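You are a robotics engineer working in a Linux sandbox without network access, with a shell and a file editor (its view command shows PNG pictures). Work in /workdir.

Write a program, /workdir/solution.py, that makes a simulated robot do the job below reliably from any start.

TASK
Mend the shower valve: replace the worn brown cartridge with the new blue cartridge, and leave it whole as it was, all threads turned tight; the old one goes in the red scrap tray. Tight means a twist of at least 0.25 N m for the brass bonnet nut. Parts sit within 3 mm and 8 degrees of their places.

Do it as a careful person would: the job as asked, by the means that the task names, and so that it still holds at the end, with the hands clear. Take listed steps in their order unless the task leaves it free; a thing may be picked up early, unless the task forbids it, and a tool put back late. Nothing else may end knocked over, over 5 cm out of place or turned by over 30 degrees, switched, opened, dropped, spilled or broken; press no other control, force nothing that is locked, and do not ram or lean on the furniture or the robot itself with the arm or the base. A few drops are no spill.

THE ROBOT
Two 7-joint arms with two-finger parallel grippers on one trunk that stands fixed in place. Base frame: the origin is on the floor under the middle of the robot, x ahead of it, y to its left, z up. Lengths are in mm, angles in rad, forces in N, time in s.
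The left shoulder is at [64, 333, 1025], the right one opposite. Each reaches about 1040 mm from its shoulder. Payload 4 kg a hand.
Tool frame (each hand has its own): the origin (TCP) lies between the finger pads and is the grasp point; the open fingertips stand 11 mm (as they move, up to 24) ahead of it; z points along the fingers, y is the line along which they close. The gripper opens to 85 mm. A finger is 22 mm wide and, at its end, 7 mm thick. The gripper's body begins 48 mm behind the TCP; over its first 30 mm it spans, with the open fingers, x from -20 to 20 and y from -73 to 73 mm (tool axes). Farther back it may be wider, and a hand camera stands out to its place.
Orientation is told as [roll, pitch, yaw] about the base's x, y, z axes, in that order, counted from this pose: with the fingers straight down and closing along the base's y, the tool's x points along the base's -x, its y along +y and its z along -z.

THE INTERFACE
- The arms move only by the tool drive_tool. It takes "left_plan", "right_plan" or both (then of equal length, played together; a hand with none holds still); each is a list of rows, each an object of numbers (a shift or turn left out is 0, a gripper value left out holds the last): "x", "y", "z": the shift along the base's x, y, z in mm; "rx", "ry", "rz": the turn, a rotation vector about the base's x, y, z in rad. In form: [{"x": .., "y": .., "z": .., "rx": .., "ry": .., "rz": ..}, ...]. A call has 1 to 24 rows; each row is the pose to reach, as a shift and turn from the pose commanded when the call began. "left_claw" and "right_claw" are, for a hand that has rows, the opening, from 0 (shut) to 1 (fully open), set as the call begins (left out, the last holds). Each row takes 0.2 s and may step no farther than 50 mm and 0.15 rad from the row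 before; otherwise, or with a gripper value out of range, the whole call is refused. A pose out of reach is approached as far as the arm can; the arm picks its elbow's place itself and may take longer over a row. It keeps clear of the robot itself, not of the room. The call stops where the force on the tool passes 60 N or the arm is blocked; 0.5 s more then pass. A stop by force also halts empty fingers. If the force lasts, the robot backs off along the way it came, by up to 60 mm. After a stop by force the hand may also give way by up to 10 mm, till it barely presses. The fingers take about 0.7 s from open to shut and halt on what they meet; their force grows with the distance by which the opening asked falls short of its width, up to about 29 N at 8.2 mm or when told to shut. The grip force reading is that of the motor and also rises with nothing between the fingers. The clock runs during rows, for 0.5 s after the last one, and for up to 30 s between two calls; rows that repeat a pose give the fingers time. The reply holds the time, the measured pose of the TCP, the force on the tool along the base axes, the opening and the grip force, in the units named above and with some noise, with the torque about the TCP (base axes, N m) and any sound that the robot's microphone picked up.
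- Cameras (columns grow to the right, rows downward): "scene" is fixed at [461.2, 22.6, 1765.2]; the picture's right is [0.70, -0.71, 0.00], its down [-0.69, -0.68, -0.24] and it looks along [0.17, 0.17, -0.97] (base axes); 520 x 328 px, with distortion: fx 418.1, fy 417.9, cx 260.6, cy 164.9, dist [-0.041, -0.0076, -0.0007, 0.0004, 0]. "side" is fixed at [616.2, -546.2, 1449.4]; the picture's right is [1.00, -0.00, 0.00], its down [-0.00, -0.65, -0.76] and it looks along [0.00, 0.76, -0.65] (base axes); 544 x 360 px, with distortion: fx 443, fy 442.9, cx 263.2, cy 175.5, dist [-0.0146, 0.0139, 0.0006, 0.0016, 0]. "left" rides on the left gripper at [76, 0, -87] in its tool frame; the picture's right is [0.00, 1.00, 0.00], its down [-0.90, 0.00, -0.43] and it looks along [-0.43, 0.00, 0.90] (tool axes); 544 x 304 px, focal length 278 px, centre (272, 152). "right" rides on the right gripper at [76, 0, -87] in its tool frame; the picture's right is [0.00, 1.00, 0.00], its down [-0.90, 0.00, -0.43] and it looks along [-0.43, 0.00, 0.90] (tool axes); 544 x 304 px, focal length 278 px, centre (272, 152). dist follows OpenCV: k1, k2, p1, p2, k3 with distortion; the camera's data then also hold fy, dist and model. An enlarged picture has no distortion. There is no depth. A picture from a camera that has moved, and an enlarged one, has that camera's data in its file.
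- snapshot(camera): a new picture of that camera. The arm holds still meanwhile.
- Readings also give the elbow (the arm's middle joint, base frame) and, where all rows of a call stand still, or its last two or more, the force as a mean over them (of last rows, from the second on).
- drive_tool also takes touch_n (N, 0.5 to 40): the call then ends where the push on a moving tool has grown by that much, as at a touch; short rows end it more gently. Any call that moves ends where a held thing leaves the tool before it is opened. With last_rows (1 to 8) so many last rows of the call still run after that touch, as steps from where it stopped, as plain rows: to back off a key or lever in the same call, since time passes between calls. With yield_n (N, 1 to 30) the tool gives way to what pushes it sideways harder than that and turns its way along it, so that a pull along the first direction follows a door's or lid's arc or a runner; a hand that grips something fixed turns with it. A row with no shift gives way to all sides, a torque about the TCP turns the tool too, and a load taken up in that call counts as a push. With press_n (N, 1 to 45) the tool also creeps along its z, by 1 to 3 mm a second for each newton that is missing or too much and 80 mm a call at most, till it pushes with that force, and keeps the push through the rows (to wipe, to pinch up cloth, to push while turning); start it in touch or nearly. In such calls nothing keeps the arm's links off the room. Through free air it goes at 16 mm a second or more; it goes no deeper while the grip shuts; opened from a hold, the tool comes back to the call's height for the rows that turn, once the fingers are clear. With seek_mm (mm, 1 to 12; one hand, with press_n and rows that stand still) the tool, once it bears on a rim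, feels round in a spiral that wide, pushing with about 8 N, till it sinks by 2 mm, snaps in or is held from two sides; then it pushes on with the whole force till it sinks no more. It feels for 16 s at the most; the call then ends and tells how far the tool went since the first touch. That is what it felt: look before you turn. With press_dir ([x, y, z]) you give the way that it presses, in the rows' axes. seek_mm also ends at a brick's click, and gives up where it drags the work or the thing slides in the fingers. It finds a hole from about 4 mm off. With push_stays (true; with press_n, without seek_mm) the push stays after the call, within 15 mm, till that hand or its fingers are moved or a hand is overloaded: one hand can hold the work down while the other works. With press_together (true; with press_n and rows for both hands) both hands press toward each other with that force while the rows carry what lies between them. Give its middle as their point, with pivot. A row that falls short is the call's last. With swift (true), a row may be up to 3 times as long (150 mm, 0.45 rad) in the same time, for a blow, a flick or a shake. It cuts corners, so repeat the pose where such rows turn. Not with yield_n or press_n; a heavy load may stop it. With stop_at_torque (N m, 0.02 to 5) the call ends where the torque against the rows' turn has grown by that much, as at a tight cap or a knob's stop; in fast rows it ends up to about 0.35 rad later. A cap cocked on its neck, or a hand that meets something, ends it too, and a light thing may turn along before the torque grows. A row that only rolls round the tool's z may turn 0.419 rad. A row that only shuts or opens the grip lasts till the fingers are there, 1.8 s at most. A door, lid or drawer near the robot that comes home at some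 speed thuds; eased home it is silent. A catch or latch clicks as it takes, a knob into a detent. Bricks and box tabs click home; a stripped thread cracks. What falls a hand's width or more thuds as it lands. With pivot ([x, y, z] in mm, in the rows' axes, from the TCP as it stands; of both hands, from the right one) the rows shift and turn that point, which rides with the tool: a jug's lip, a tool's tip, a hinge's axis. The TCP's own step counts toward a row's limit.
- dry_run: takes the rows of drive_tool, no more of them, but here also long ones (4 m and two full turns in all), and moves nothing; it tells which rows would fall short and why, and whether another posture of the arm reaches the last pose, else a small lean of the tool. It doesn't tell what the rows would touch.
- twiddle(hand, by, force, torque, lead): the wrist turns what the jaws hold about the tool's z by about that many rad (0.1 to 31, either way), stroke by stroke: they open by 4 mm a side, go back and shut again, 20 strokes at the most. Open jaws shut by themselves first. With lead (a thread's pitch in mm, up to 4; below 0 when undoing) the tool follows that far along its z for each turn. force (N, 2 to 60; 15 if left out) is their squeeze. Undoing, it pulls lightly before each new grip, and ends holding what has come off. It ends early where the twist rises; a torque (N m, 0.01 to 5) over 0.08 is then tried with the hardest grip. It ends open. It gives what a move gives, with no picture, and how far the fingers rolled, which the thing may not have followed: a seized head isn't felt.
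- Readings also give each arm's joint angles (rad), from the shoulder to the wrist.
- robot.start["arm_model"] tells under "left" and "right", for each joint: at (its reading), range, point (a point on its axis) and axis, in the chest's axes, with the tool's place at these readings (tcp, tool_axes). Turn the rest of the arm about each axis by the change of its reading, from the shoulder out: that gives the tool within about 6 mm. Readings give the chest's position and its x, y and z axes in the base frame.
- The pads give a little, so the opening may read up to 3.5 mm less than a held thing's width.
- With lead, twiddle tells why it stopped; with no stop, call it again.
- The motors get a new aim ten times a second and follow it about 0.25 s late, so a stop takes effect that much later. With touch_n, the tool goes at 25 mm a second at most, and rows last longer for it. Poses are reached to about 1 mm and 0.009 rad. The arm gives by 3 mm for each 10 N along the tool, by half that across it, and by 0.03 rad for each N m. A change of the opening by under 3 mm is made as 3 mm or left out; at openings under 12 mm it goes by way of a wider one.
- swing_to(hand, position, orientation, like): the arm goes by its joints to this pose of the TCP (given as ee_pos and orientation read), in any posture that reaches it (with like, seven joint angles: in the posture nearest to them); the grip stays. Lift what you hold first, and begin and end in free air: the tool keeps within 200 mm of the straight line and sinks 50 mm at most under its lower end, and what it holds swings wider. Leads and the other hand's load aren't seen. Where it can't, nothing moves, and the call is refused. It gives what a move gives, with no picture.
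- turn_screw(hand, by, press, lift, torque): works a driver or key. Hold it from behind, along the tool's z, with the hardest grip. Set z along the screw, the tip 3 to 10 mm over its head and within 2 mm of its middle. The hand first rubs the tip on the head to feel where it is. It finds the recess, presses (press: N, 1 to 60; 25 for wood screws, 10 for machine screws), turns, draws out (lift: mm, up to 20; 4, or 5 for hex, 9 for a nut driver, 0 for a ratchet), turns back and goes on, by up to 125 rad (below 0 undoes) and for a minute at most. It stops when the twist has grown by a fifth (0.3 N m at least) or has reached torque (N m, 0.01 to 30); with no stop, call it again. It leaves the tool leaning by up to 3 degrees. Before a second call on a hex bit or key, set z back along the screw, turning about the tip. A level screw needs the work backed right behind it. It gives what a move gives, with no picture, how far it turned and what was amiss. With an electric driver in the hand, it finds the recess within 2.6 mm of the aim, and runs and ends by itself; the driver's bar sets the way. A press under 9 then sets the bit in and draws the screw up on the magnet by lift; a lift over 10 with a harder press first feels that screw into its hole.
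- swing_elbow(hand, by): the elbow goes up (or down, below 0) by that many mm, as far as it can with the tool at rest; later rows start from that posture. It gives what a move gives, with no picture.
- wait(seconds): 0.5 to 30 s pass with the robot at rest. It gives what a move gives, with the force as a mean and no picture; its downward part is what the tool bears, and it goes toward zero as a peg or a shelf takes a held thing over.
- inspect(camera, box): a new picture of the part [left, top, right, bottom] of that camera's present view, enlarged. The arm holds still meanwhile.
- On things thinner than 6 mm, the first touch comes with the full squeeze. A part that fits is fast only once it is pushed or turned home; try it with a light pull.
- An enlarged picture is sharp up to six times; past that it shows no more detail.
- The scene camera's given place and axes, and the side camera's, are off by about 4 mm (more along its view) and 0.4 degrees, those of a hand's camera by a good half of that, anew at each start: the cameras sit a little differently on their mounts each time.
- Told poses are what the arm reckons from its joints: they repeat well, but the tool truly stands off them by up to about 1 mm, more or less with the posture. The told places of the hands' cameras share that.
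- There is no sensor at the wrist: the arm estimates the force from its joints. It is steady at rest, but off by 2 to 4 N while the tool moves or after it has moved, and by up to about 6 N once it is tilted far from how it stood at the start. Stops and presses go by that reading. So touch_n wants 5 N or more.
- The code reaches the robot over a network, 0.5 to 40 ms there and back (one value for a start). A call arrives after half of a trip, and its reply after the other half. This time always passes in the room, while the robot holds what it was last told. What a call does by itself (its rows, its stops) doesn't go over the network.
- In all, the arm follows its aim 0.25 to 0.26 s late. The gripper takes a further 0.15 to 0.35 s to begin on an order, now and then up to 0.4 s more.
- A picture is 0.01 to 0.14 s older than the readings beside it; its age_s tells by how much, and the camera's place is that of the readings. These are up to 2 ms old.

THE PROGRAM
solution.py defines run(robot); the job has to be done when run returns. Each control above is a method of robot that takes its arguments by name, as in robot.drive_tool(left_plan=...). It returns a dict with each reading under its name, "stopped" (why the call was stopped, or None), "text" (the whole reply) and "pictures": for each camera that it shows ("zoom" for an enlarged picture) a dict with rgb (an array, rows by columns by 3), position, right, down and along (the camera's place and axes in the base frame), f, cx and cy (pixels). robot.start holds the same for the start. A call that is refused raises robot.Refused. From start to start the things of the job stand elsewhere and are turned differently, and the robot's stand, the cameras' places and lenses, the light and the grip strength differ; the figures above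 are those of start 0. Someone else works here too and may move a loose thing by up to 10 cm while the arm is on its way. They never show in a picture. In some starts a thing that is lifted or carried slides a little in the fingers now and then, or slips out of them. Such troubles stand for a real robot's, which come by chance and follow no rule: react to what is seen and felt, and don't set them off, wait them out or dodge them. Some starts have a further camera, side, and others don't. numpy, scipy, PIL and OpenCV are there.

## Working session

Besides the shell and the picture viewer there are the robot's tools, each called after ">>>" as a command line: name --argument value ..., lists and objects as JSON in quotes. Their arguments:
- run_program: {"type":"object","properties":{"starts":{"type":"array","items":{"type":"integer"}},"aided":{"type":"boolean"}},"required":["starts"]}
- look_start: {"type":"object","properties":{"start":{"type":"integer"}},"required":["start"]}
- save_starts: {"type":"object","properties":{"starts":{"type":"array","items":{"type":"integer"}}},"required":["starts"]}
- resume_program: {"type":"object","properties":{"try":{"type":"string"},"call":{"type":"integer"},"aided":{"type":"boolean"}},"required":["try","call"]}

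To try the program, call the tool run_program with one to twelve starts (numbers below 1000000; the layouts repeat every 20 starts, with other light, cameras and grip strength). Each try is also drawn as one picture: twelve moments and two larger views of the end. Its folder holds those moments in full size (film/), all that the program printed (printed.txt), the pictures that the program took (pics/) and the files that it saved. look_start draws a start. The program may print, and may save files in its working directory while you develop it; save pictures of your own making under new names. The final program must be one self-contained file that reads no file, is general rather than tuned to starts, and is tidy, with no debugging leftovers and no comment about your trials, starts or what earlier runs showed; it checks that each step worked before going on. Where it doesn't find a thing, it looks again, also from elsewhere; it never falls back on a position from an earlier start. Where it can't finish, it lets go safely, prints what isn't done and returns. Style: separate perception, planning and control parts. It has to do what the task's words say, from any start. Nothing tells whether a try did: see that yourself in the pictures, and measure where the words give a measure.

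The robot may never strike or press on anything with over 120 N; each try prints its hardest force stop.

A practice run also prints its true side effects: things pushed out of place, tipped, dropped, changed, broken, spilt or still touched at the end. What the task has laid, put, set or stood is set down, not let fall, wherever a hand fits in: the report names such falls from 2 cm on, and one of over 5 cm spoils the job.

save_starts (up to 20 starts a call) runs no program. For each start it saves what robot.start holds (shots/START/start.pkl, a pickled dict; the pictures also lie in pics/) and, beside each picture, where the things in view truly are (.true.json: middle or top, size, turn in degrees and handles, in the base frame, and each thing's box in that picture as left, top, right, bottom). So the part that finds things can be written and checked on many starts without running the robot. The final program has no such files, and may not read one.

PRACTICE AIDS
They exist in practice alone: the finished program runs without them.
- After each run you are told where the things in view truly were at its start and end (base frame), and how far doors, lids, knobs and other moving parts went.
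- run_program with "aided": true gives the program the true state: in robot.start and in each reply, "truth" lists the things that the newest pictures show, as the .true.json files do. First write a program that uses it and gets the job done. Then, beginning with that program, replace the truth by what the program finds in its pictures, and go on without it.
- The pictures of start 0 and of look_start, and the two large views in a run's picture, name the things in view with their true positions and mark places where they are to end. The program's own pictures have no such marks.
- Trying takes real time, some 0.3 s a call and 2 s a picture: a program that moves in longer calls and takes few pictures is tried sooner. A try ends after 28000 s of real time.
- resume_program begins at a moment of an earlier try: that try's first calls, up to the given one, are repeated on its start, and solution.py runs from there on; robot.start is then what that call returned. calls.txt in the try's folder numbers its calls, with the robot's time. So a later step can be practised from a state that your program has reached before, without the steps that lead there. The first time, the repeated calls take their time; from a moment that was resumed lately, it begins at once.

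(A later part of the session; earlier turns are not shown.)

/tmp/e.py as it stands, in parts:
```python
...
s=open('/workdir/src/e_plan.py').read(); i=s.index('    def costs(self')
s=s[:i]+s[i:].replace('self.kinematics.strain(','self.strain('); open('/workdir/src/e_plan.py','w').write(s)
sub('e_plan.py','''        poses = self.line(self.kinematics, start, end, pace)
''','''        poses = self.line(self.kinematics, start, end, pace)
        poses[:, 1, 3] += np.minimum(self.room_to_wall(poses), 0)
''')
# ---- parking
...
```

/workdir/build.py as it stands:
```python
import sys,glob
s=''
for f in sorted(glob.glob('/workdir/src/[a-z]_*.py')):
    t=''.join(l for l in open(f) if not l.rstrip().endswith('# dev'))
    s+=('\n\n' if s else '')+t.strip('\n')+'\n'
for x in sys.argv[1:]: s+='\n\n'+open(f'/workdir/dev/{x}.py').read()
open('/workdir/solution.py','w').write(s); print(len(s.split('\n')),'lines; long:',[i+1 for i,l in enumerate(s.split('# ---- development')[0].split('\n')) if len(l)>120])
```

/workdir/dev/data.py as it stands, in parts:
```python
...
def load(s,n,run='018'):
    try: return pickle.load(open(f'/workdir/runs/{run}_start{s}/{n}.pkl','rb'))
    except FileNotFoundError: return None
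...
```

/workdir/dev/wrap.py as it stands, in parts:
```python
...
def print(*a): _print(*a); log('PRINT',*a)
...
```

>>> run_program --starts '[64,65,66,67,68,69,70,71,72,73,74,75]'

```text
start 64: the program ran to its end; ended at 837 s after 397 calls; force stops 0; side effects: none; picture: runs/038_start64/film.png
truly, at the start (base frame, mm): new blue cartridge middle [618.0, 253.0, 783.0], turned 171.0 degrees; chrome sleeve middle [495.0, 160.0, 833.0], turned -90.0 degrees; round trim plate middle [495.0, 160.0, 824.0], turned -90.0 degrees; lever handle middle [465.0, 160.0, 872.0], turned -90.0 degrees; shower scrap top [576.0, -43.0, 744.0], turned -80.0 degrees; red scrap tray middle [576.0, -43.0, 754.0], turned -80.0 degrees; red patch cord middle [480.0, -311.0, 743.0]; yellow patch cord middle [385.0, -311.0, 743.0]; valve leaflet middle [783.0, 46.0, 873.0], turned -84.0 degrees
truly, at the end (base frame, mm): new blue cartridge middle [493.0, 160.0, 837.0], turned -90.0 degrees; chrome sleeve middle [495.0, 159.0, 833.0], turned -90.0 degrees; round trim plate middle [495.0, 160.0, 824.0], turned -90.0 degrees; lever handle middle [466.0, 160.0, 872.0], turned -90.0 degrees; worn brown cartridge middle [580.0, -43.0, 787.0], turned -118.0 degrees; shower scrap top [576.0, -43.0, 744.0], turned -80.0 degrees; red scrap tray middle [576.0, -43.0, 754.0], turned -80.0 degrees; valve leaflet middle [783.0, 46.0, 873.0], turned -84.0 degrees; yellow plug middle [361.0, -433.0, 746.0], turned -180.0 degrees; yellow plug middle [409.0, -433.0, 746.0], turned 180.0 degrees; yellow patch cord middle [385.0, -311.0, 743.0]; red plug middle [456.0, -433.0, 746.0], turned -180.0 degrees
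With the bonnet nut: it is no longer where it was.
The valve is mended.

start 65: the program ran to its end; ended at 825 s after 390 calls; force stops 0; side effects: none; picture: runs/038_start65/film.png
truly, at the start (base frame, mm): new blue cartridge middle [664.0, 235.0, 783.0], turned 142.0 degrees; chrome sleeve middle [545.0, 160.0, 833.0], turned -90.0 degrees; round trim plate middle [545.0, 160.0, 824.0], turned -90.0 degrees; lever handle middle [515.0, 160.0, 872.0], turned -90.0 degrees; shower scrap top [593.0, -83.0, 744.0], turned -113.0 degrees; red scrap tray middle [593.0, -83.0, 754.0], turned -113.0 degrees; yellow patch cord middle [435.0, -311.0, 743.0]
truly, at the end (base frame, mm): new blue cartridge middle [544.0, 160.0, 837.0], turned -91.0 degrees; chrome sleeve middle [545.0, 159.0, 833.0], turned -89.0 degrees; round trim plate middle [546.0, 160.0, 824.0], turned -90.0 degrees; lever handle middle [516.0, 160.0, 872.0], turned -91.0 degrees; worn brown cartridge middle [596.0, -85.0, 787.0], turned -151.0 degrees; shower scrap top [593.0, -83.0, 744.0], turned -113.0 degrees; red scrap tray middle [593.0, -83.0, 754.0], turned -113.0 degrees; valve leaflet middle [860.0, 140.0, 873.0], turned -76.0 degrees; yellow plug middle [411.0, -433.0, 746.0], turned -180.0 degrees; yellow plug middle [459.0, -433.0, 746.0], turned 180.0 degrees; yellow patch cord middle [435.0, -311.0, 743.0]
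With the sleeve: it is no longer where it was.
The valve is mended.

start 66: the program ran to its end; ended at 780 s after 370 calls; force stops 0; side effects: none; picture: runs/038_start66/film.png
truly, at the start (base frame, mm): new blue cartridge middle [504.0, 342.0, 783.0], turned -63.0 degrees; chrome sleeve middle [445.0, 210.0, 833.0], turned -90.0 degrees; round trim plate middle [445.0, 210.0, 824.0], turned -90.0 degrees; lever handle middle [415.0, 210.0, 872.0], turned -90.0 degrees; shower scrap top [467.0, -33.0, 744.0], turned -72.0 degrees; red scrap tray middle [467.0, -33.0, 754.0], turned -72.0 degrees; yellow patch cord middle [335.0, -261.0, 743.0]; red patch cord middle [430.0, -261.0, 743.0]
truly, at the end (base frame, mm): new blue cartridge middle [444.0, 210.0, 837.0], turned -90.0 degrees; chrome sleeve middle [445.0, 210.0, 833.0], turned -91.0 degrees; round trim plate middle [445.0, 210.0, 824.0], turned -91.0 degrees; lever handle middle [416.0, 210.0, 872.0], turned -90.0 degrees; worn brown cartridge middle [470.0, -32.0, 787.0], turned -91.0 degrees; shower scrap top [467.0, -33.0, 744.0], turned -72.0 degrees; red scrap tray middle [467.0, -33.0, 754.0], turned -72.0 degrees; valve leaflet middle [743.0, 213.0, 873.0], turned -73.0 degrees; yellow plug middle [311.0, -383.0, 746.0], turned -180.0 degrees; yellow plug middle [359.0, -383.0, 746.0], turned 180.0 degrees; red plug middle [406.0, -383.0, 746.0], turned -180.0 degrees; red plug middle [454.0, -383.0, 746.0], turned 180.0 degrees; yellow patch cord middle [335.0, -261.0, 743.0]
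The valve is mended.

start 67: the program ran to its end; ended at 797 s after 373 calls; force stops 0; side effects: none; picture: runs/038_start67/film.png
truly, at the start (base frame, mm): new blue cartridge middle [707.0, 416.0, 783.0], turned -127.0 degrees; chrome sleeve middle [645.0, 210.0, 833.0], turned -90.0 degrees; round trim plate middle [645.0, 210.0, 824.0], turned -90.0 degrees; lever handle middle [615.0, 210.0, 872.0], turned -90.0 degrees; shower scrap top [664.0, -19.0, 744.0], turned -121.0 degrees; red scrap tray middle [664.0, -19.0, 754.0], turned -121.0 degrees; yellow patch cord middle [535.0, -261.0, 743.0]
truly, at the end (base frame, mm): new blue cartridge middle [644.0, 210.0, 837.0], turned -91.0 degrees; chrome sleeve middle [645.0, 210.0, 833.0], turned -90.0 degrees; round trim plate middle [645.0, 210.0, 824.0], turned -90.0 degrees; lever handle middle [616.0, 210.0, 872.0], turned -91.0 degrees; worn brown cartridge middle [653.0, -11.0, 787.0], turned -89.0 degrees; shower scrap top [664.0, -19.0, 744.0], turned -121.0 degrees; red scrap tray middle [664.0, -19.0, 754.0], turned -121.0 degrees; valve leaflet middle [953.0, 89.0, 873.0], turned -70.0 degrees
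The valve is mended.

start 68: the program ran to its end; ended at 521 s after 284 calls; force stops 0; side effects: none; picture: runs/038_start68/film.png
truly, at the start (base frame, mm): new blue cartridge middle [748.0, 127.0, 783.0], turned 91.0 degrees; chrome sleeve middle [645.0, 110.0, 833.0], turned -90.0 degrees; round trim plate middle [645.0, 110.0, 824.0], turned -90.0 degrees; lever handle middle [615.0, 110.0, 872.0], turned -90.0 degrees; shower scrap top [604.0, -102.0, 744.0], turned -113.0 degrees; red scrap tray middle [604.0, -102.0, 754.0], turned -113.0 degrees; yellow patch cord middle [535.0, -361.0, 743.0]
truly, at the end (base frame, mm): new blue cartridge middle [748.0, 127.0, 783.0], turned 91.0 degrees; chrome sleeve middle [645.0, 120.0, 858.0], turned -73.0 degrees; round trim plate middle [645.0, 118.0, 849.0], turned -73.0 degrees; lever handle middle [551.0, 280.0, 755.0], turned -60.0 degrees; brass bonnet nut middle [645.0, 110.0, 832.0], turned -90.0 degrees; worn brown cartridge middle [643.0, 110.0, 837.0], turned -90.0 degrees; shower scrap top [604.0, -102.0, 744.0], turned -113.0 degrees
With the trim plate: the part slipped out of the fingers.
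With the trim plate: the part slipped out of the fingers.
With the trim plate: the hand finds no way to it.
With the trim plate: the hand finds no way to it.
With the trim plate: the hand finds no way to it.
With the trim plate: the hand finds no way to it.
With the trim plate: the hand finds no way to it.
With the trim plate: the hand finds no way to it.
With the trim plate: the hand finds no way to it.
With the trim plate: the hand finds no way to it.
With the trim plate: the hand finds no way to it.
With the trim plate: the hand finds no way to it.
With the trim plate: the hand finds no way to it.
With the trim plate: the hand finds no way to it.
With the trim plate: the hand finds no way to it.
Stopped: the trim plate could not be brought to its place. Not done: take off the trim plate; take off the sleeve; take off the bonnet nut; put the old cartridge in the tray; fit the new cartridge; fit the bonnet nut; fit the sleeve; fit the trim plate; fit the handle.

start 69: the program ran to its end; ended at 880 s after 426 calls; force stops 0; side effects: none; picture: runs/038_start69/film.png
truly, at the start (base frame, mm): new blue cartridge middle [603.0, 329.0, 783.0], turned -40.0 degrees; chrome sleeve middle [495.0, 110.0, 833.0], turned -90.0 degrees; round trim plate middle [495.0, 110.0, 824.0], turned -90.0 degrees; lever handle middle [465.0, 110.0, 872.0], turned -90.0 degrees; shower scrap top [515.0, -136.0, 744.0], turned -70.0 degrees; red scrap tray middle [515.0, -136.0, 754.0], turned -70.0 degrees; valve leaflet middle [737.0, 78.0, 873.0], turned -93.0 degrees
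truly, at the end (base frame, mm): new blue cartridge middle [493.0, 110.0, 837.0], turned -91.0 degrees; chrome sleeve middle [495.0, 110.0, 833.0], turned -90.0 degrees; round trim plate middle [495.0, 110.0, 824.0], turned -91.0 degrees; lever handle middle [466.0, 112.0, 873.0], turned -94.0 degrees; worn brown cartridge middle [516.0, -135.0, 787.0], turned -121.0 degrees; shower scrap top [515.0, -136.0, 744.0], turned -70.0 degrees; valve leaflet middle [737.0, 78.0, 873.0], turned -93.0 degrees; red scrap tray middle [515.0, -136.0, 754.0], turned -70.0 degrees; yellow plug middle [361.0, -483.0, 746.0], turned -180.0 degrees; yellow patch cord middle [385.0, -361.0, 743.0]; yellow plug middle [409.0, -483.0, 746.0], turned 180.0 degrees; red plug middle [456.0, -483.0, 746.0], turned -180.0 degrees; red patch cord middle [480.0, -361.0, 743.0]
The valve is mended.

start 70: the program ran to its end; ended at 783 s after 366 calls; force stops 0; side effects: none; picture: runs/038_start70/film.png
truly, at the start (base frame, mm): new blue cartridge middle [438.0, 102.0, 783.0], turned -58.0 degrees; chrome sleeve middle [545.0, 110.0, 833.0], turned -90.0 degrees; round trim plate middle [545.0, 110.0, 824.0], turned -90.0 degrees; lever handle middle [515.0, 110.0, 872.0], turned -90.0 degrees; shower scrap top [576.0, -128.0, 744.0], turned -102.0 degrees; red scrap tray middle [576.0, -128.0, 754.0], turned -102.0 degrees; yellow patch cord middle [435.0, -361.0, 743.0]; red patch cord middle [530.0, -361.0, 743.0]
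truly, at the end (base frame, mm): new blue cartridge middle [544.0, 110.0, 837.0], turned -90.0 degrees; chrome sleeve middle [545.0, 110.0, 833.0], turned -90.0 degrees; round trim plate middle [546.0, 110.0, 824.0], turned -90.0 degrees; lever handle middle [516.0, 110.0, 872.0], turned -90.0 degrees; worn brown cartridge middle [580.0, -129.0, 787.0], turned -120.0 degrees; shower scrap top [576.0, -128.0, 744.0], turned -102.0 degrees; red scrap tray middle [576.0, -128.0, 754.0], turned -102.0 degrees; valve leaflet middle [853.0, 6.0, 873.0], turned -79.0 degrees; yellow plug middle [411.0, -483.0, 746.0], turned -180.0 degrees; yellow patch cord middle [435.0, -361.0, 743.0]; yellow plug middle [459.0, -483.0, 746.0], turned 180.0 degrees
The valve is mended.

start 71: the program ran to its end; ended at 784 s after 363 calls; force stops 0; side effects: none; picture: runs/038_start71/film.png
truly, at the start (base frame, mm): new blue cartridge middle [561.0, 297.0, 783.0], turned -128.0 degrees; chrome sleeve middle [545.0, 110.0, 833.0], turned -90.0 degrees; round trim plate middle [545.0, 110.0, 824.0], turned -90.0 degrees; lever handle middle [515.0, 110.0, 872.0], turned -90.0 degrees; shower scrap top [658.0, -75.0, 744.0], turned -115.0 degrees; red scrap tray middle [658.0, -75.0, 754.0], turned -115.0 degrees
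truly, at the end (base frame, mm): new blue cartridge middle [543.0, 110.0, 837.0], turned -90.0 degrees; chrome sleeve middle [546.0, 110.0, 833.0], turned -90.0 degrees; round trim plate middle [546.0, 110.0, 824.0], turned -90.0 degrees; lever handle middle [516.0, 110.0, 872.0], turned -90.0 degrees; worn brown cartridge middle [661.0, -77.0, 787.0], turned -120.0 degrees; shower scrap top [658.0, -75.0, 744.0], turned -115.0 degrees; red scrap tray middle [658.0, -75.0, 754.0], turned -115.0 degrees; valve leaflet middle [851.0, 85.0, 873.0], turned -89.0 degrees; yellow plug middle [411.0, -483.0, 746.0], turned -180.0 degrees; yellow patch cord middle [435.0, -361.0, 743.0]; yellow plug middle [459.0, -483.0, 746.0], turned 180.0 degrees
The valve is mended.

start 72: the program ran to its end; ended at 794 s after 373 calls; force stops 0; side effects: none; picture: runs/038_start72/film.png
truly, at the start (base frame, mm): new blue cartridge middle [624.0, 112.0, 783.0], turned -154.0 degrees; chrome sleeve middle [495.0, 110.0, 833.0], turned -90.0 degrees; round trim plate middle [495.0, 110.0, 824.0], turned -90.0 degrees; lever handle middle [465.0, 110.0, 872.0], turned -90.0 degrees; shower scrap top [517.0, -134.0, 744.0], turned -53.0 degrees; red scrap tray middle [517.0, -134.0, 754.0], turned -53.0 degrees
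truly, at the end (base frame, mm): new blue cartridge middle [494.0, 110.0, 837.0], turned -90.0 degrees; chrome sleeve middle [496.0, 110.0, 833.0], turned -90.0 degrees; round trim plate middle [496.0, 110.0, 824.0], turned -90.0 degrees; lever handle middle [466.0, 110.0, 872.0], turned -90.0 degrees; worn brown cartridge middle [519.0, -133.0, 787.0], turned -119.0 degrees; shower scrap top [517.0, -134.0, 744.0], turned -53.0 degrees; red scrap tray middle [517.0, -134.0, 754.0], turned -53.0 degrees; valve leaflet middle [794.0, 141.0, 873.0], turned -97.0 degrees; yellow plug middle [361.0, -483.0, 746.0], turned -180.0 degrees; yellow patch cord middle [385.0, -361.0, 743.0]; yellow plug middle [409.0, -483.0, 746.0], turned 180.0 degrees; red plug middle [456.0, -483.0, 746.0], turned -180.0 degrees; red patch cord middle [480.0, -361.0, 743.0]
The valve is mended.

start 73: the program ran to its end; ended at 762 s after 362 calls; force stops 0; side effects: none; picture: runs/038_start73/film.png
truly, at the start (base frame, mm): new blue cartridge middle [591.0, 295.0, 783.0], turned -83.0 degrees; chrome sleeve middle [545.0, 110.0, 833.0], turned -90.0 degrees; round trim plate middle [545.0, 110.0, 824.0], turned -90.0 degrees; lever handle middle [515.0, 110.0, 872.0], turned -90.0 degrees; shower scrap top [632.0, -112.0, 744.0], turned -106.0 degrees; red scrap tray middle [632.0, -112.0, 754.0], turned -106.0 degrees; yellow patch cord middle [435.0, -361.0, 743.0]; red patch cord middle [530.0, -361.0, 743.0]
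truly, at the end (base frame, mm): new blue cartridge middle [544.0, 110.0, 837.0], turned -90.0 degrees; chrome sleeve middle [545.0, 110.0, 833.0], turned -90.0 degrees; round trim plate middle [546.0, 110.0, 824.0], turned -89.0 degrees; lever handle middle [516.0, 110.0, 872.0], turned -90.0 degrees; worn brown cartridge middle [636.0, -113.0, 787.0], turned -121.0 degrees; shower scrap top [632.0, -112.0, 744.0], turned -106.0 degrees; red scrap tray middle [632.0, -112.0, 754.0], turned -106.0 degrees; valve leaflet middle [839.0, 133.0, 873.0], turned -83.0 degrees; yellow plug middle [411.0, -483.0, 746.0], turned -180.0 degrees; yellow patch cord middle [435.0, -361.0, 743.0]; yellow plug middle [459.0, -483.0, 746.0], turned 180.0 degrees
The valve is mended.

start 74: the program ran to its end; ended at 809 s after 379 calls; force stops 0; side effects: none; picture: runs/038_start74/film.png
truly, at the start (base frame, mm): new blue cartridge middle [729.0, 409.0, 783.0], turned 10.0 degrees; chrome sleeve middle [645.0, 160.0, 833.0], turned -90.0 degrees; round trim plate middle [645.0, 160.0, 824.0], turned -90.0 degrees; lever handle middle [615.0, 160.0, 872.0], turned -90.0 degrees; shower scrap top [636.0, -30.0, 744.0], turned -108.0 degrees; red scrap tray middle [636.0, -30.0, 754.0], turned -108.0 degrees
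truly, at the end (base frame, mm): new blue cartridge middle [643.0, 160.0, 837.0], turned -91.0 degrees; chrome sleeve middle [645.0, 160.0, 833.0], turned -90.0 degrees; round trim plate middle [645.0, 160.0, 824.0], turned -91.0 degrees; lever handle middle [615.0, 160.0, 872.0], turned -91.0 degrees; worn brown cartridge middle [637.0, -31.0, 787.0], turned -89.0 degrees; shower scrap top [636.0, -30.0, 744.0], turned -108.0 degrees; red scrap tray middle [636.0, -30.0, 754.0], turned -108.0 degrees; valve leaflet middle [889.0, 92.0, 873.0], turned -94.0 degrees
With the sleeve: it is no longer where it was.
The valve is mended.

start 75: the program ran to its end; ended at 803 s after 378 calls; force stops 0; side effects: none; picture: runs/038_start75/film.png
truly, at the start (base frame, mm): new blue cartridge middle [754.0, 286.0, 783.0], turned 67.0 degrees; chrome sleeve middle [645.0, 110.0, 833.0], turned -90.0 degrees; round trim plate middle [645.0, 110.0, 824.0], turned -90.0 degrees; lever handle middle [615.0, 110.0, 872.0], turned -90.0 degrees; shower scrap top [730.0, -72.0, 744.0], turned -116.0 degrees; yellow patch cord middle [535.0, -361.0, 743.0]; red scrap tray middle [730.0, -72.0, 754.0], turned -116.0 degrees
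truly, at the end (base frame, mm): new blue cartridge middle [644.0, 110.0, 837.0], turned -90.0 degrees; chrome sleeve middle [645.0, 109.0, 833.0], turned -90.0 degrees; round trim plate middle [646.0, 110.0, 824.0], turned -90.0 degrees; lever handle middle [616.0, 110.0, 872.0], turned -90.0 degrees; worn brown cartridge middle [734.0, -71.0, 787.0], turned -91.0 degrees; shower scrap top [730.0, -72.0, 744.0], turned -116.0 degrees; red scrap tray middle [730.0, -72.0, 754.0], turned -116.0 degrees; valve leaflet middle [925.0, 137.0, 873.0], turned -87.0 degrees
With the trim plate: it is no longer where it was.
The valve is mended.
```

View /workdir/runs/038_start68/film.png

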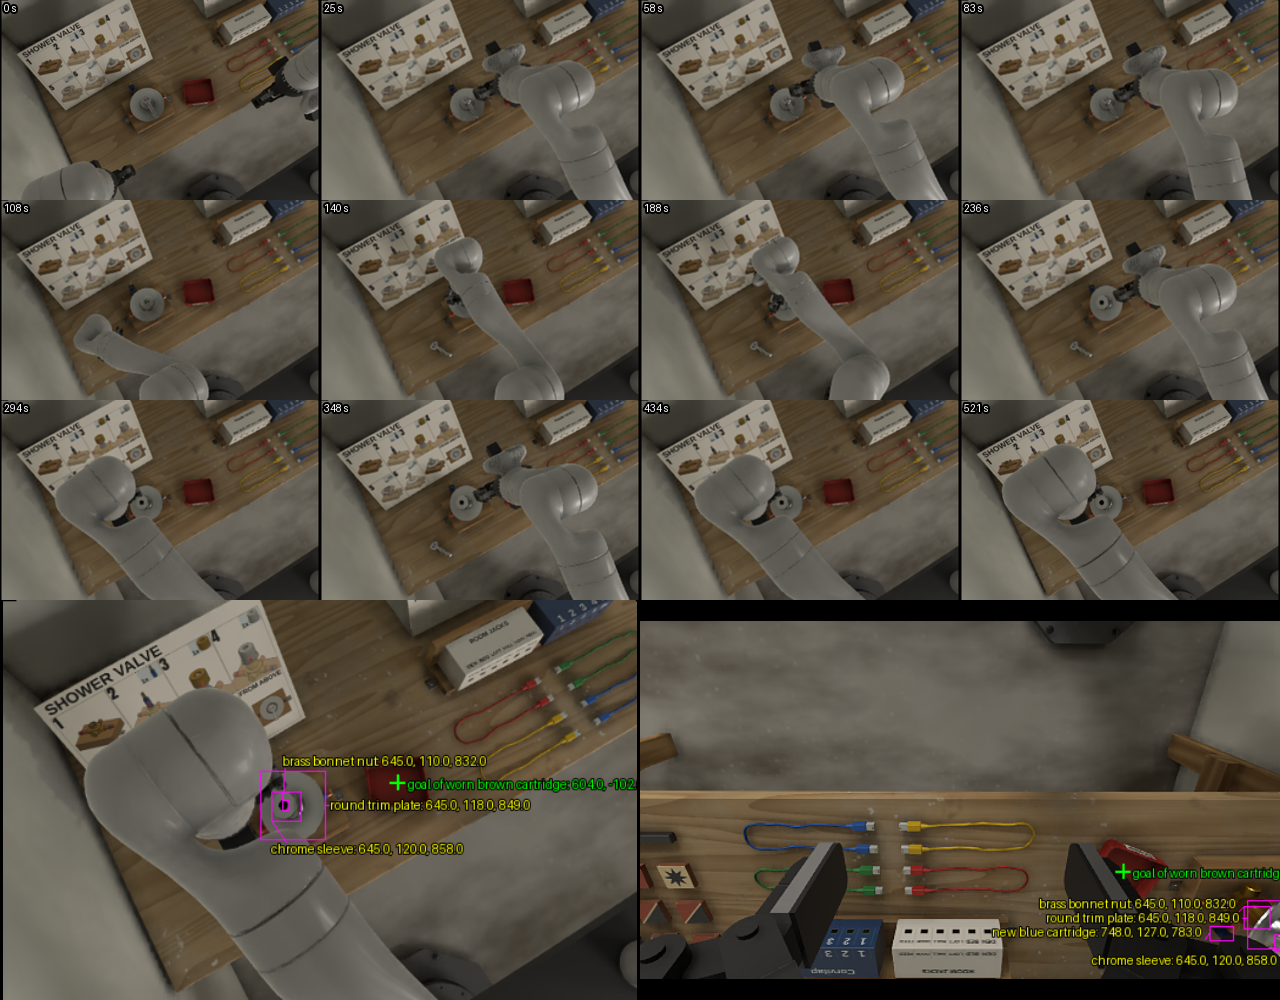

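```bash
cd /workdir && ls runs/038_start68 runs/038_start68/pics | head -120 | tr '\n' ' '; echo; sed -n 45,110p runs/038_start68/calls.txt | cut -c1-220; cat src/b_parts.py
```

```text
runs/038_start68: calls.txt film film.png pics printed.txt solution.py  runs/038_start68/pics: 000_left.json 000_left.png 000_right.json 000_right.png 000_scene.json 000_scene.png 000_side.json 000_side.png 010_left.json 010_left.png 012_left.json 012_left.png 013_zoom.json 013_zoom.png 016_left.json 016_left.png 018_left.json 018_left.png 020_zoom.json 020_zoom.png 024_zoom.json 024_zoom.png 027_zoom.json 027_zoom.png 030_zoom.json 030_zoom.png 034_zoom.json 034_zoom.png 039_left.json 039_left.png 041_left.json 041_left.png 044_zoom.json 044_zoom.png 046_zoom.json 046_zoom.png 050_zoom.json 050_zoom.png 052_zoom.json 052_zoom.png 055_left.json 055_left.png 057_left.json 057_left.png 060_zoom.json 060_zoom.png 065_zoom.json 065_zoom.png 068_zoom.json 068_zoom.png 076_zoom.json 076_zoom.png 079_zoom.json 079_zoom.png 084_left.json 084_left.png 087_left.json 087_left.png 090_zoom.json 090_zoom.png 100_zoom.json 100_zoom.png 103_zoom.json 103_zoom.png 106_zoom.json 106_zoom.png 110_left.json 110_left.png 112_left.json 112_left.png 114_zoom.json 114_zoom.png 116_zoom.json 116_zoom.png 119_zoom.json 119_zoom.png 121_zoom.json 121_zoom.png 123_zoom.json 123_zoom.png 126_zoom.json 126_zoom.png 130_zoom.json 130_zoom.png 132_zoom.json 132_zoom.png 135_zoom.json 135_zoom.png 139_left.json 139_left.png 143_left.json 143_left.png 147_zoom.json 147_zoom.png 150_zoom.json 150_zoom.png 153_zoom.json 153_zoom.png 157_left.json 157_left.png 159_left.json 159_left.png 163_zoom.json 163_zoom.png 165_zoom.json 165_zoom.png 170_zoom.json 170_zoom.png 174_left.json 174_left.png 176_left.json 
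45 84.9 s drive_tool
46 84.9 s snapshot
47 89.8 s drive_tool
48 89.8 s inspect
49 92.7 s drive_tool
50 94.0 s drive_tool
51 96.4 s drive_tool
52 96.4 s inspect
53 102.9 s drive_tool
54 102.9 s inspect
55 106.0 s drive_tool
56 107.3 s drive_tool
57 108.4 s drive_tool
58 109.5 s drive_tool
59 111.1 s drive_tool
60 112.2 s drive_tool
61 112.2 s inspect
62 115.5 s drive_tool
63 115.6 s inspect
64 117.7 s swing_to
65 123.1 s drive_tool
66 124.0 s drive_tool
67 124.0 s snapshot
68 126.1 s swing_to
69 128.2 s drive_tool
70 128.2 s snapshot
71 131.6 s drive_tool
72 131.6 s inspect
73 133.7 s drive_tool
74 135.3 s drive_tool
75 136.9 s drive_tool
76 139.8 s drive_tool
77 141.4 s drive_tool
78 143.3 s drive_tool
79 144.7 s drive_tool
80 146.0 s drive_tool
81 146.0 s inspect
82 148.6 s drive_tool
83 148.6 s inspect
84 153.1 s drive_tool
85 154.2 s drive_tool
86 154.2 s inspect
87 155.7 s swing_to
88 161.1 s drive_tool
89 161.1 s snapshot
90 163.3 s drive_tool
91 163.3 s snapshot
92 165.7 s drive_tool
93 165.8 s inspect
94 168.3 s drive_tool
95 168.3 s inspect
96 175.4 s drive_tool
97 175.4 s inspect
98 178.7 s drive_tool
99 178.7 s inspect
100 184.5 s drive_tool
101 184.5 s inspect
102 187.9 s drive_tool
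103 187.9 s inspect
104 190.0 s drive_tool
105 192.5 s drive_tool
106 193.7 s drive_tool
107 193.7 s inspect
108 197.0 s drive_tool
109 197.0 s inspect
110 200.3 s drive_tool
from a_geometry import *  # dev
# ======================================================================================
# The parts and the hand. A part's frame lies in the middle of its foot, x towards lever or key.
# ======================================================================================

HANDLE_SHAPE = Shape(
    [(0, 0, 0), (16, 0, 1), (15.6, 27.9, 1), (13.9, 30, 1), (0, 30, 0)],
    boxes=[(15, 74, -6.3, 6.3, 18.5, 25.8)],
    marks=[((0, 5.2, 30.1), 3.1), ((0, -5.2, 30.1), 3.1)])
PLATE_SHAPE = Shape([(25.3, 0, 1), (65, 0, 1), (65, 2.5, 1), (28, 7, 0), (28, 19.7, 1), (25.3, 19.7, 1)],
                    spacing=3)
SLEEVE_SHAPE = Shape([(22, 0, 1), (28.9, 0, 1), (28.9, 4.2, 1), (24.7, 4.2, 0), (24.7, 41, 1), (23.4, 44.7, 1),
                      (20, 46, 0), (9.3, 46, 1), (9.3, 41.3, 1), (22, 41.3, 0)])
NUT_SHAPE = Shape([(17, 0, 1), (20.8, 0, 1), (20.8, 27, 1), (19.8, 28, 1), (9.3, 28, 1), (9.3, 24.3, 1),
                   (17, 24.3, 0)])
CARTRIDGE_OUTLINE = [(0, 0, 0), (12.1, 0, 1), (12.1, 48, 1), (8.5, 48, 0), (8.5, 57.7, 1), (0, 57.7, 0)]
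STEM_BOX, KEY_BOX = (-4.3, 4.3, -4.3, 4.3, 57.7, 86), (11.5, 15.6, -3, 3, 26, 46)
KEY_SHAPE = Shape(boxes=[KEY_BOX], spacing=0.7)
OLD_SHAPE = Shape(CARTRIDGE_OUTLINE, [STEM_BOX, KEY_BOX], spacing=1.5)
NEW_SHAPE = Shape(CARTRIDGE_OUTLINE, [STEM_BOX, KEY_BOX], spacing=1.5,
                  marks=[((0, 0, height), 12.3) for height in (6.7, 8.5, 17.7, 19.5)])
BODY_SHAPE = Shape([(0, -20, 0), (29, -20, 0), (29, 0.2, 1), (16.4, 0.2, 0), (16.4, 16.8, 1), (15, 17.3, 1),
                    (12.6, 17.3, 1), (12.6, -16, 0), (0, -16, 0)])
STAND_SHAPE = Shape(boxes=[(-71, 71, -88, 88, -70, -40), (-13, 13, -111, 111, -70, -62), (-11, 11, -87, 87, -40, -7),
                           (-57, 40, -11, 11, -40, -7)], spacing=3)
TRAY_SHAPE = Shape(boxes=[(-60, 60, -50, 50, 0, 4), (-62, -56, -52, 52, 0, 28), (56, 62, -52, 52, 0, 28),
                          (-62, 62, -52, -46, 0, 28), (-62, 62, 46, 52, 0, 28)], spacing=3)
WRIST_SHAPE = Shape(boxes=[(-36, 36, -36, 36, -145, -85), (-52, -30, -15, 15, -118, -82), (30, 96, -15, 15, -125, -83),
                           (-42, 70, -44, 44, -165, -130), (-43, 43, -43, 43, -350, -165)], spacing=12)

VALVE_HEIGHT = 70  # of the flange, where the valve's frame lies, above the table
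TRAY_FLOOR = 4
THREAD_PITCH, THREAD_LENGTH = 1.5, 6.4
FULL_OPENING = 85

# A way to hold a part: round this centre, closing along one of these axes, the fingertips past
# the centre by one of these depths. Each pad has to meet the part within the bite.
Hold = namedtuple("Hold", "centre axes width depths cost bite", defaults=[1.5])


def across(count):
    return [turn(Z * angle)[:3, 1] for angle in round_about(count)]


class Part:
    """A loose part. Seat and entry are heights of its foot in the valve's frame: when it is home,
    and where it first meets what guides it there. Attitudes are the ways in which it may lie on
    the table, upright first; from the leanings it settles upright when it is let go. No picture
    tells how a round part is turned, so its heading is kept from where it was left."""

    def __init__(self, name, shape, colour, seat, entry, holds, attitudes, leanings=(), is_round=False, push=0,
                 least_score=0.5):
        self.name, self.shape, self.colour, self.seat, self.entry = name, shape, colour, seat, entry
        self.holds, self.attitudes, self.leanings = holds, [np.eye(4), *attitudes], leanings
        self.is_round, self.is_keyed = is_round, shape in (OLD_SHAPE, NEW_SHAPE)
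        self.push, self.least_score = push, least_score
        self.righting_tilt = max(map(tilt_of, leanings), default=0.2) + 0.1
        self.pose, self.heading = None, 0.0

    @property
    def middle(self):
        return apply(self.pose, self.shape.middle)

    def solid(self):
        """Points of the part with its hollows filled."""
        return np.concatenate([self.shape.cloud[::5] * (share, share, 1) for share in np.linspace(0, 1, 6)])

    def laid(self, attitude, place):
        """Its pose, so turned, with its middle over this place and its lowest point at that height."""
        lowest = apply(attitude, self.shape.points)[:, 2].min()
        return shift(place - np.r_[apply(attitude, self.shape.middle)[:2], lowest]) @ attitude

    def settled(self, pose):
        """The pose that it takes when let go: upright, unless it leans too far."""
        points = apply(pose, self.shape.points)
        righting = turn(unit(np.cross(pose[:3, 2], Z)) * tilt_of(pose), points[points[:, 2].argmin()])
        return righting @ pose if tilt_of(pose) < self.righting_tilt else pose


def make_handle():
    holds = [Hold((0, 0, 15), [Y, -Y], 32, (11, 6), 0), Hold((0, 0, 15), across(12), 32, (11, 6), 0.6),
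             Hold((0, 0, 15), [Z, -Z], 30, (8, 3), 1), Hold((0, 0, 6), [X, -X], 32, (8, 3), 1.5)]
    holds += [Hold((x, 0, 22.2), [side, -side], width, (10, 3, -2, -8), 1 + x / 60)
              for x in (32, 48, 62) for side, width in ((Y, 12.6), (Z, 7.3))]
    attitudes = [turn(X * np.pi)] + [turn(Y * 0.13) @ turn(X * side * np.pi / 2) for side in (1, -1)]
    leanings = [turn(apply(turn(Z * bearing), -Y) * tilt)
                for bearing, tilt in ((0, 0.55), (0, 0.85), (0.8, 0.6), (-0.8, 0.6), (1.57, 0.45), (-1.57, 0.45))]
    return Part("handle", HANDLE_SHAPE, "pale", 47.7, 70, holds, attitudes, leanings)


def make_plate():
    """Face down, it can be held only with one finger in its hole and one on its rim."""
    holds = [Hold((0, 0, 15), across(12), 56, (5.5, 3), 0)]
    holds += [Hold(41.5 * axis + 1.2 * Z, [axis, -axis], 45, (10,), 3, bite=5) for axis in across(12)]
    leanings = [turn(Y * tilt) for tilt in (0.4, 1.1, 1.3)]
    return Part("trim plate", PLATE_SHAPE, "pale", 4, 46, holds, [turn(Y * np.pi)], leanings, is_round=True)


def make_parts():
    """From the outside in, and the new cartridge last."""
    on_side = turn(Y * np.pi / 2)
    cup = dict(attitudes=[turn(Y * np.pi), on_side], leanings=[turn(Y * 0.4)], is_round=True)
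    sleeve_holds = [Hold((0, 0, 26), across(12), 49.4, (12, 6, 1), 0), Hold((0, 0, 2), across(12), 57.8, (10, 5), 1.5),
                    Hold((0, 0, 23), [Z, -Z], 46, (3, -8), 1.5)]
    nut_holds = [Hold((0, 0, 15), across(12), 41.6, (10, 5, 1), 0), Hold((0, 0, 14), [Z, -Z], 28, (3, -8), 1.5)]
    cartridge = dict(seat=-16, entry=17.3, holds=[Hold((0, 0, 70), across(4), 8.6, (10, 7, 4), 0)],
                     attitudes=[on_side @ turn(Z * spin) for spin in (np.pi / 2, np.pi, -np.pi / 2)])
    cartridge["holds"] += [Hold((0, 0, 76), across(4), 8.6, (4, 1.5), 1)]
    cartridge["holds"] += [Hold((0, 0, height), across(24), 24.2, (8, 3), 2) for height in (13, 34)]
    return [make_handle(), make_plate(),
            Part("sleeve", SLEEVE_SHAPE, "pale", 0, 36, sleeve_holds, **cup),
            Part("bonnet nut", NUT_SHAPE, "brass", 8, 17.5, nut_holds, **cup),
            Part("old cartridge", OLD_SHAPE, "pale", least_score=0.38, **cartridge),
            Part("new cartridge", NEW_SHAPE, "blue", least_score=0.45, push=40, **cartridge)]


def fingertips_ahead(opening):
    return 24.3 - 13.3 * (opening / FULL_OPENING) ** 2


@functools.lru_cache(maxsize=None)
def finger_shape(opening):
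    """Both fingers with their links, in the tool frame."""
    tip, half = fingertips_ahead(opening), opening / 2
    finger = [(11.5, half, half + 9, tip - 8, tip), (11.5, half, half + 16, tip - 38, tip - 8),
              (18, half, half + 33, tip - 62, tip - 35), (20, 0, 53 + half / 2, -105, -48)]
    boxes = [(-x, x, *sorted((side * y0, side * y1)), z0, z1) for x, y0, y1, z0, z1 in finger for side in (1, -1)]
    return Shape(boxes=boxes, spacing=6)


@functools.lru_cache(maxsize=None)
def hand_cloud(opening):
    return np.concatenate([finger_shape(opening).cloud, WRIST_SHAPE.cloud])
```

```bash
cd /workdir && python3 - <<'EOF'
import cv2,numpy as np,json
ims=[]
for n in (90,100,103,106,114,116,119,121,123,126,130,132):
    im=cv2.imread(f'runs/038_start68/pics/{n:03d}_zoom.png'); j=json.load(open(f'runs/038_start68/pics/{n:03d}_zoom.json'))
    im=cv2.resize(im,(400,224)); cv2.putText(im,str(n),(4,16),0,.6,(0,255,255),2); ims.append(im)
cv2.imwrite('tmp/s.jpg',np.vstack([np.hstack(ims[i:i+3]) for i in range(0,12,3)]))
print(j.keys())
EOF
head -5 runs/038_start68/calls.txt; cat runs/038_start68/printed.txt | head -5
```

```text
dict_keys(['position', 'right', 'down', 'along', 'f', 'cx', 'cy', 'age_s'])
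1 3.8 s drive_tool
2 5.1 s drive_tool
3 9.6 s drive_tool
4 10.8 s drive_tool
5 15.1 s swing_to
With the trim plate: the part slipped out of the fingers.
With the trim plate: the part slipped out of the fingers.
With the trim plate: the hand finds no way to it.
With the trim plate: the hand finds no way to it.
With the trim plate: the hand finds no way to it.
```

View /workdir/tmp/s.jpg

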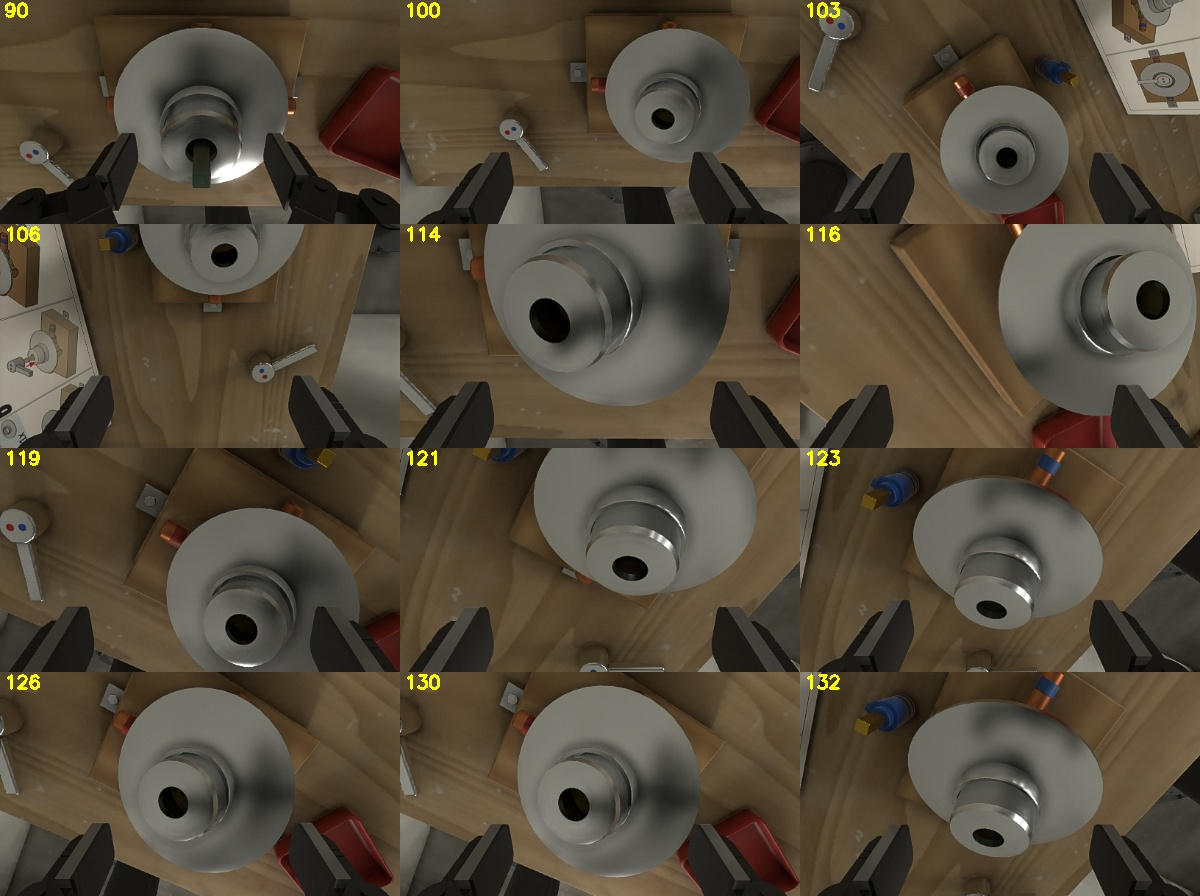

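```bash
cd /workdir && python3 build.py wrap
```

```text
1825 lines; long: []
```

>>> run_program --starts '[68,69]' --aided true

```text
start 68: the program ran to its end; ended at 803 s after 357 calls; force stops 0; side effects: none; picture: runs/039_start68/film.png
truly, at the start (base frame, mm): new blue cartridge middle [748.0, 127.0, 783.0], turned 91.0 degrees; chrome sleeve middle [645.0, 110.0, 833.0], turned -90.0 degrees; round trim plate middle [645.0, 110.0, 824.0], turned -90.0 degrees; lever handle middle [615.0, 110.0, 872.0], turned -90.0 degrees; shower scrap top [604.0, -102.0, 744.0], turned -113.0 degrees; red scrap tray middle [604.0, -102.0, 754.0], turned -113.0 degrees; yellow patch cord middle [535.0, -361.0, 743.0]
truly, at the end (base frame, mm): new blue cartridge middle [644.0, 110.0, 837.0], turned -91.0 degrees; chrome sleeve middle [645.0, 110.0, 833.0], turned -91.0 degrees; round trim plate middle [645.0, 110.0, 824.0], turned -90.0 degrees; lever handle middle [616.0, 110.0, 872.0], turned -91.0 degrees; worn brown cartridge middle [606.0, -102.0, 787.0], turned -120.0 degrees; shower scrap top [604.0, -102.0, 744.0], turned -113.0 degrees; red scrap tray middle [604.0, -102.0, 754.0], turned -113.0 degrees; valve leaflet middle [912.0, 201.0, 873.0], turned -87.0 degrees
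The valve is mended.

start 69: the program ran to its end; ended at 896 s after 418 calls; force stops 0; side effects: none; picture: runs/039_start69/film.png
truly, at the start (base frame, mm): new blue cartridge middle [603.0, 329.0, 783.0], turned -40.0 degrees; chrome sleeve middle [495.0, 110.0, 833.0], turned -90.0 degrees; round trim plate middle [495.0, 110.0, 824.0], turned -90.0 degrees; lever handle middle [465.0, 110.0, 872.0], turned -90.0 degrees; shower scrap top [515.0, -136.0, 744.0], turned -70.0 degrees; red scrap tray middle [515.0, -136.0, 754.0], turned -70.0 degrees; valve leaflet middle [737.0, 78.0, 873.0], turned -93.0 degrees
truly, at the end (base frame, mm): new blue cartridge middle [494.0, 110.0, 837.0], turned -91.0 degrees; chrome sleeve middle [495.0, 110.0, 833.0], turned -91.0 degrees; round trim plate middle [495.0, 110.0, 824.0], turned -90.0 degrees; lever handle middle [466.0, 110.0, 872.0], turned -91.0 degrees; worn brown cartridge middle [516.0, -136.0, 787.0], turned -121.0 degrees; shower scrap top [515.0, -136.0, 744.0], turned -70.0 degrees; valve leaflet middle [737.0, 78.0, 873.0], turned -93.0 degrees; red scrap tray middle [515.0, -136.0, 754.0], turned -70.0 degrees; yellow plug middle [361.0, -483.0, 746.0], turned -180.0 degrees; yellow patch cord middle [385.0, -361.0, 743.0]; yellow plug middle [409.0, -483.0, 746.0], turned 180.0 degrees; red plug middle [456.0, -483.0, 746.0], turned -180.0 degrees; red patch cord middle [480.0, -361.0, 743.0]
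With the trim plate: the part slipped out of the fingers.
With the trim plate: it is no longer where it was.
The valve is mended.
```

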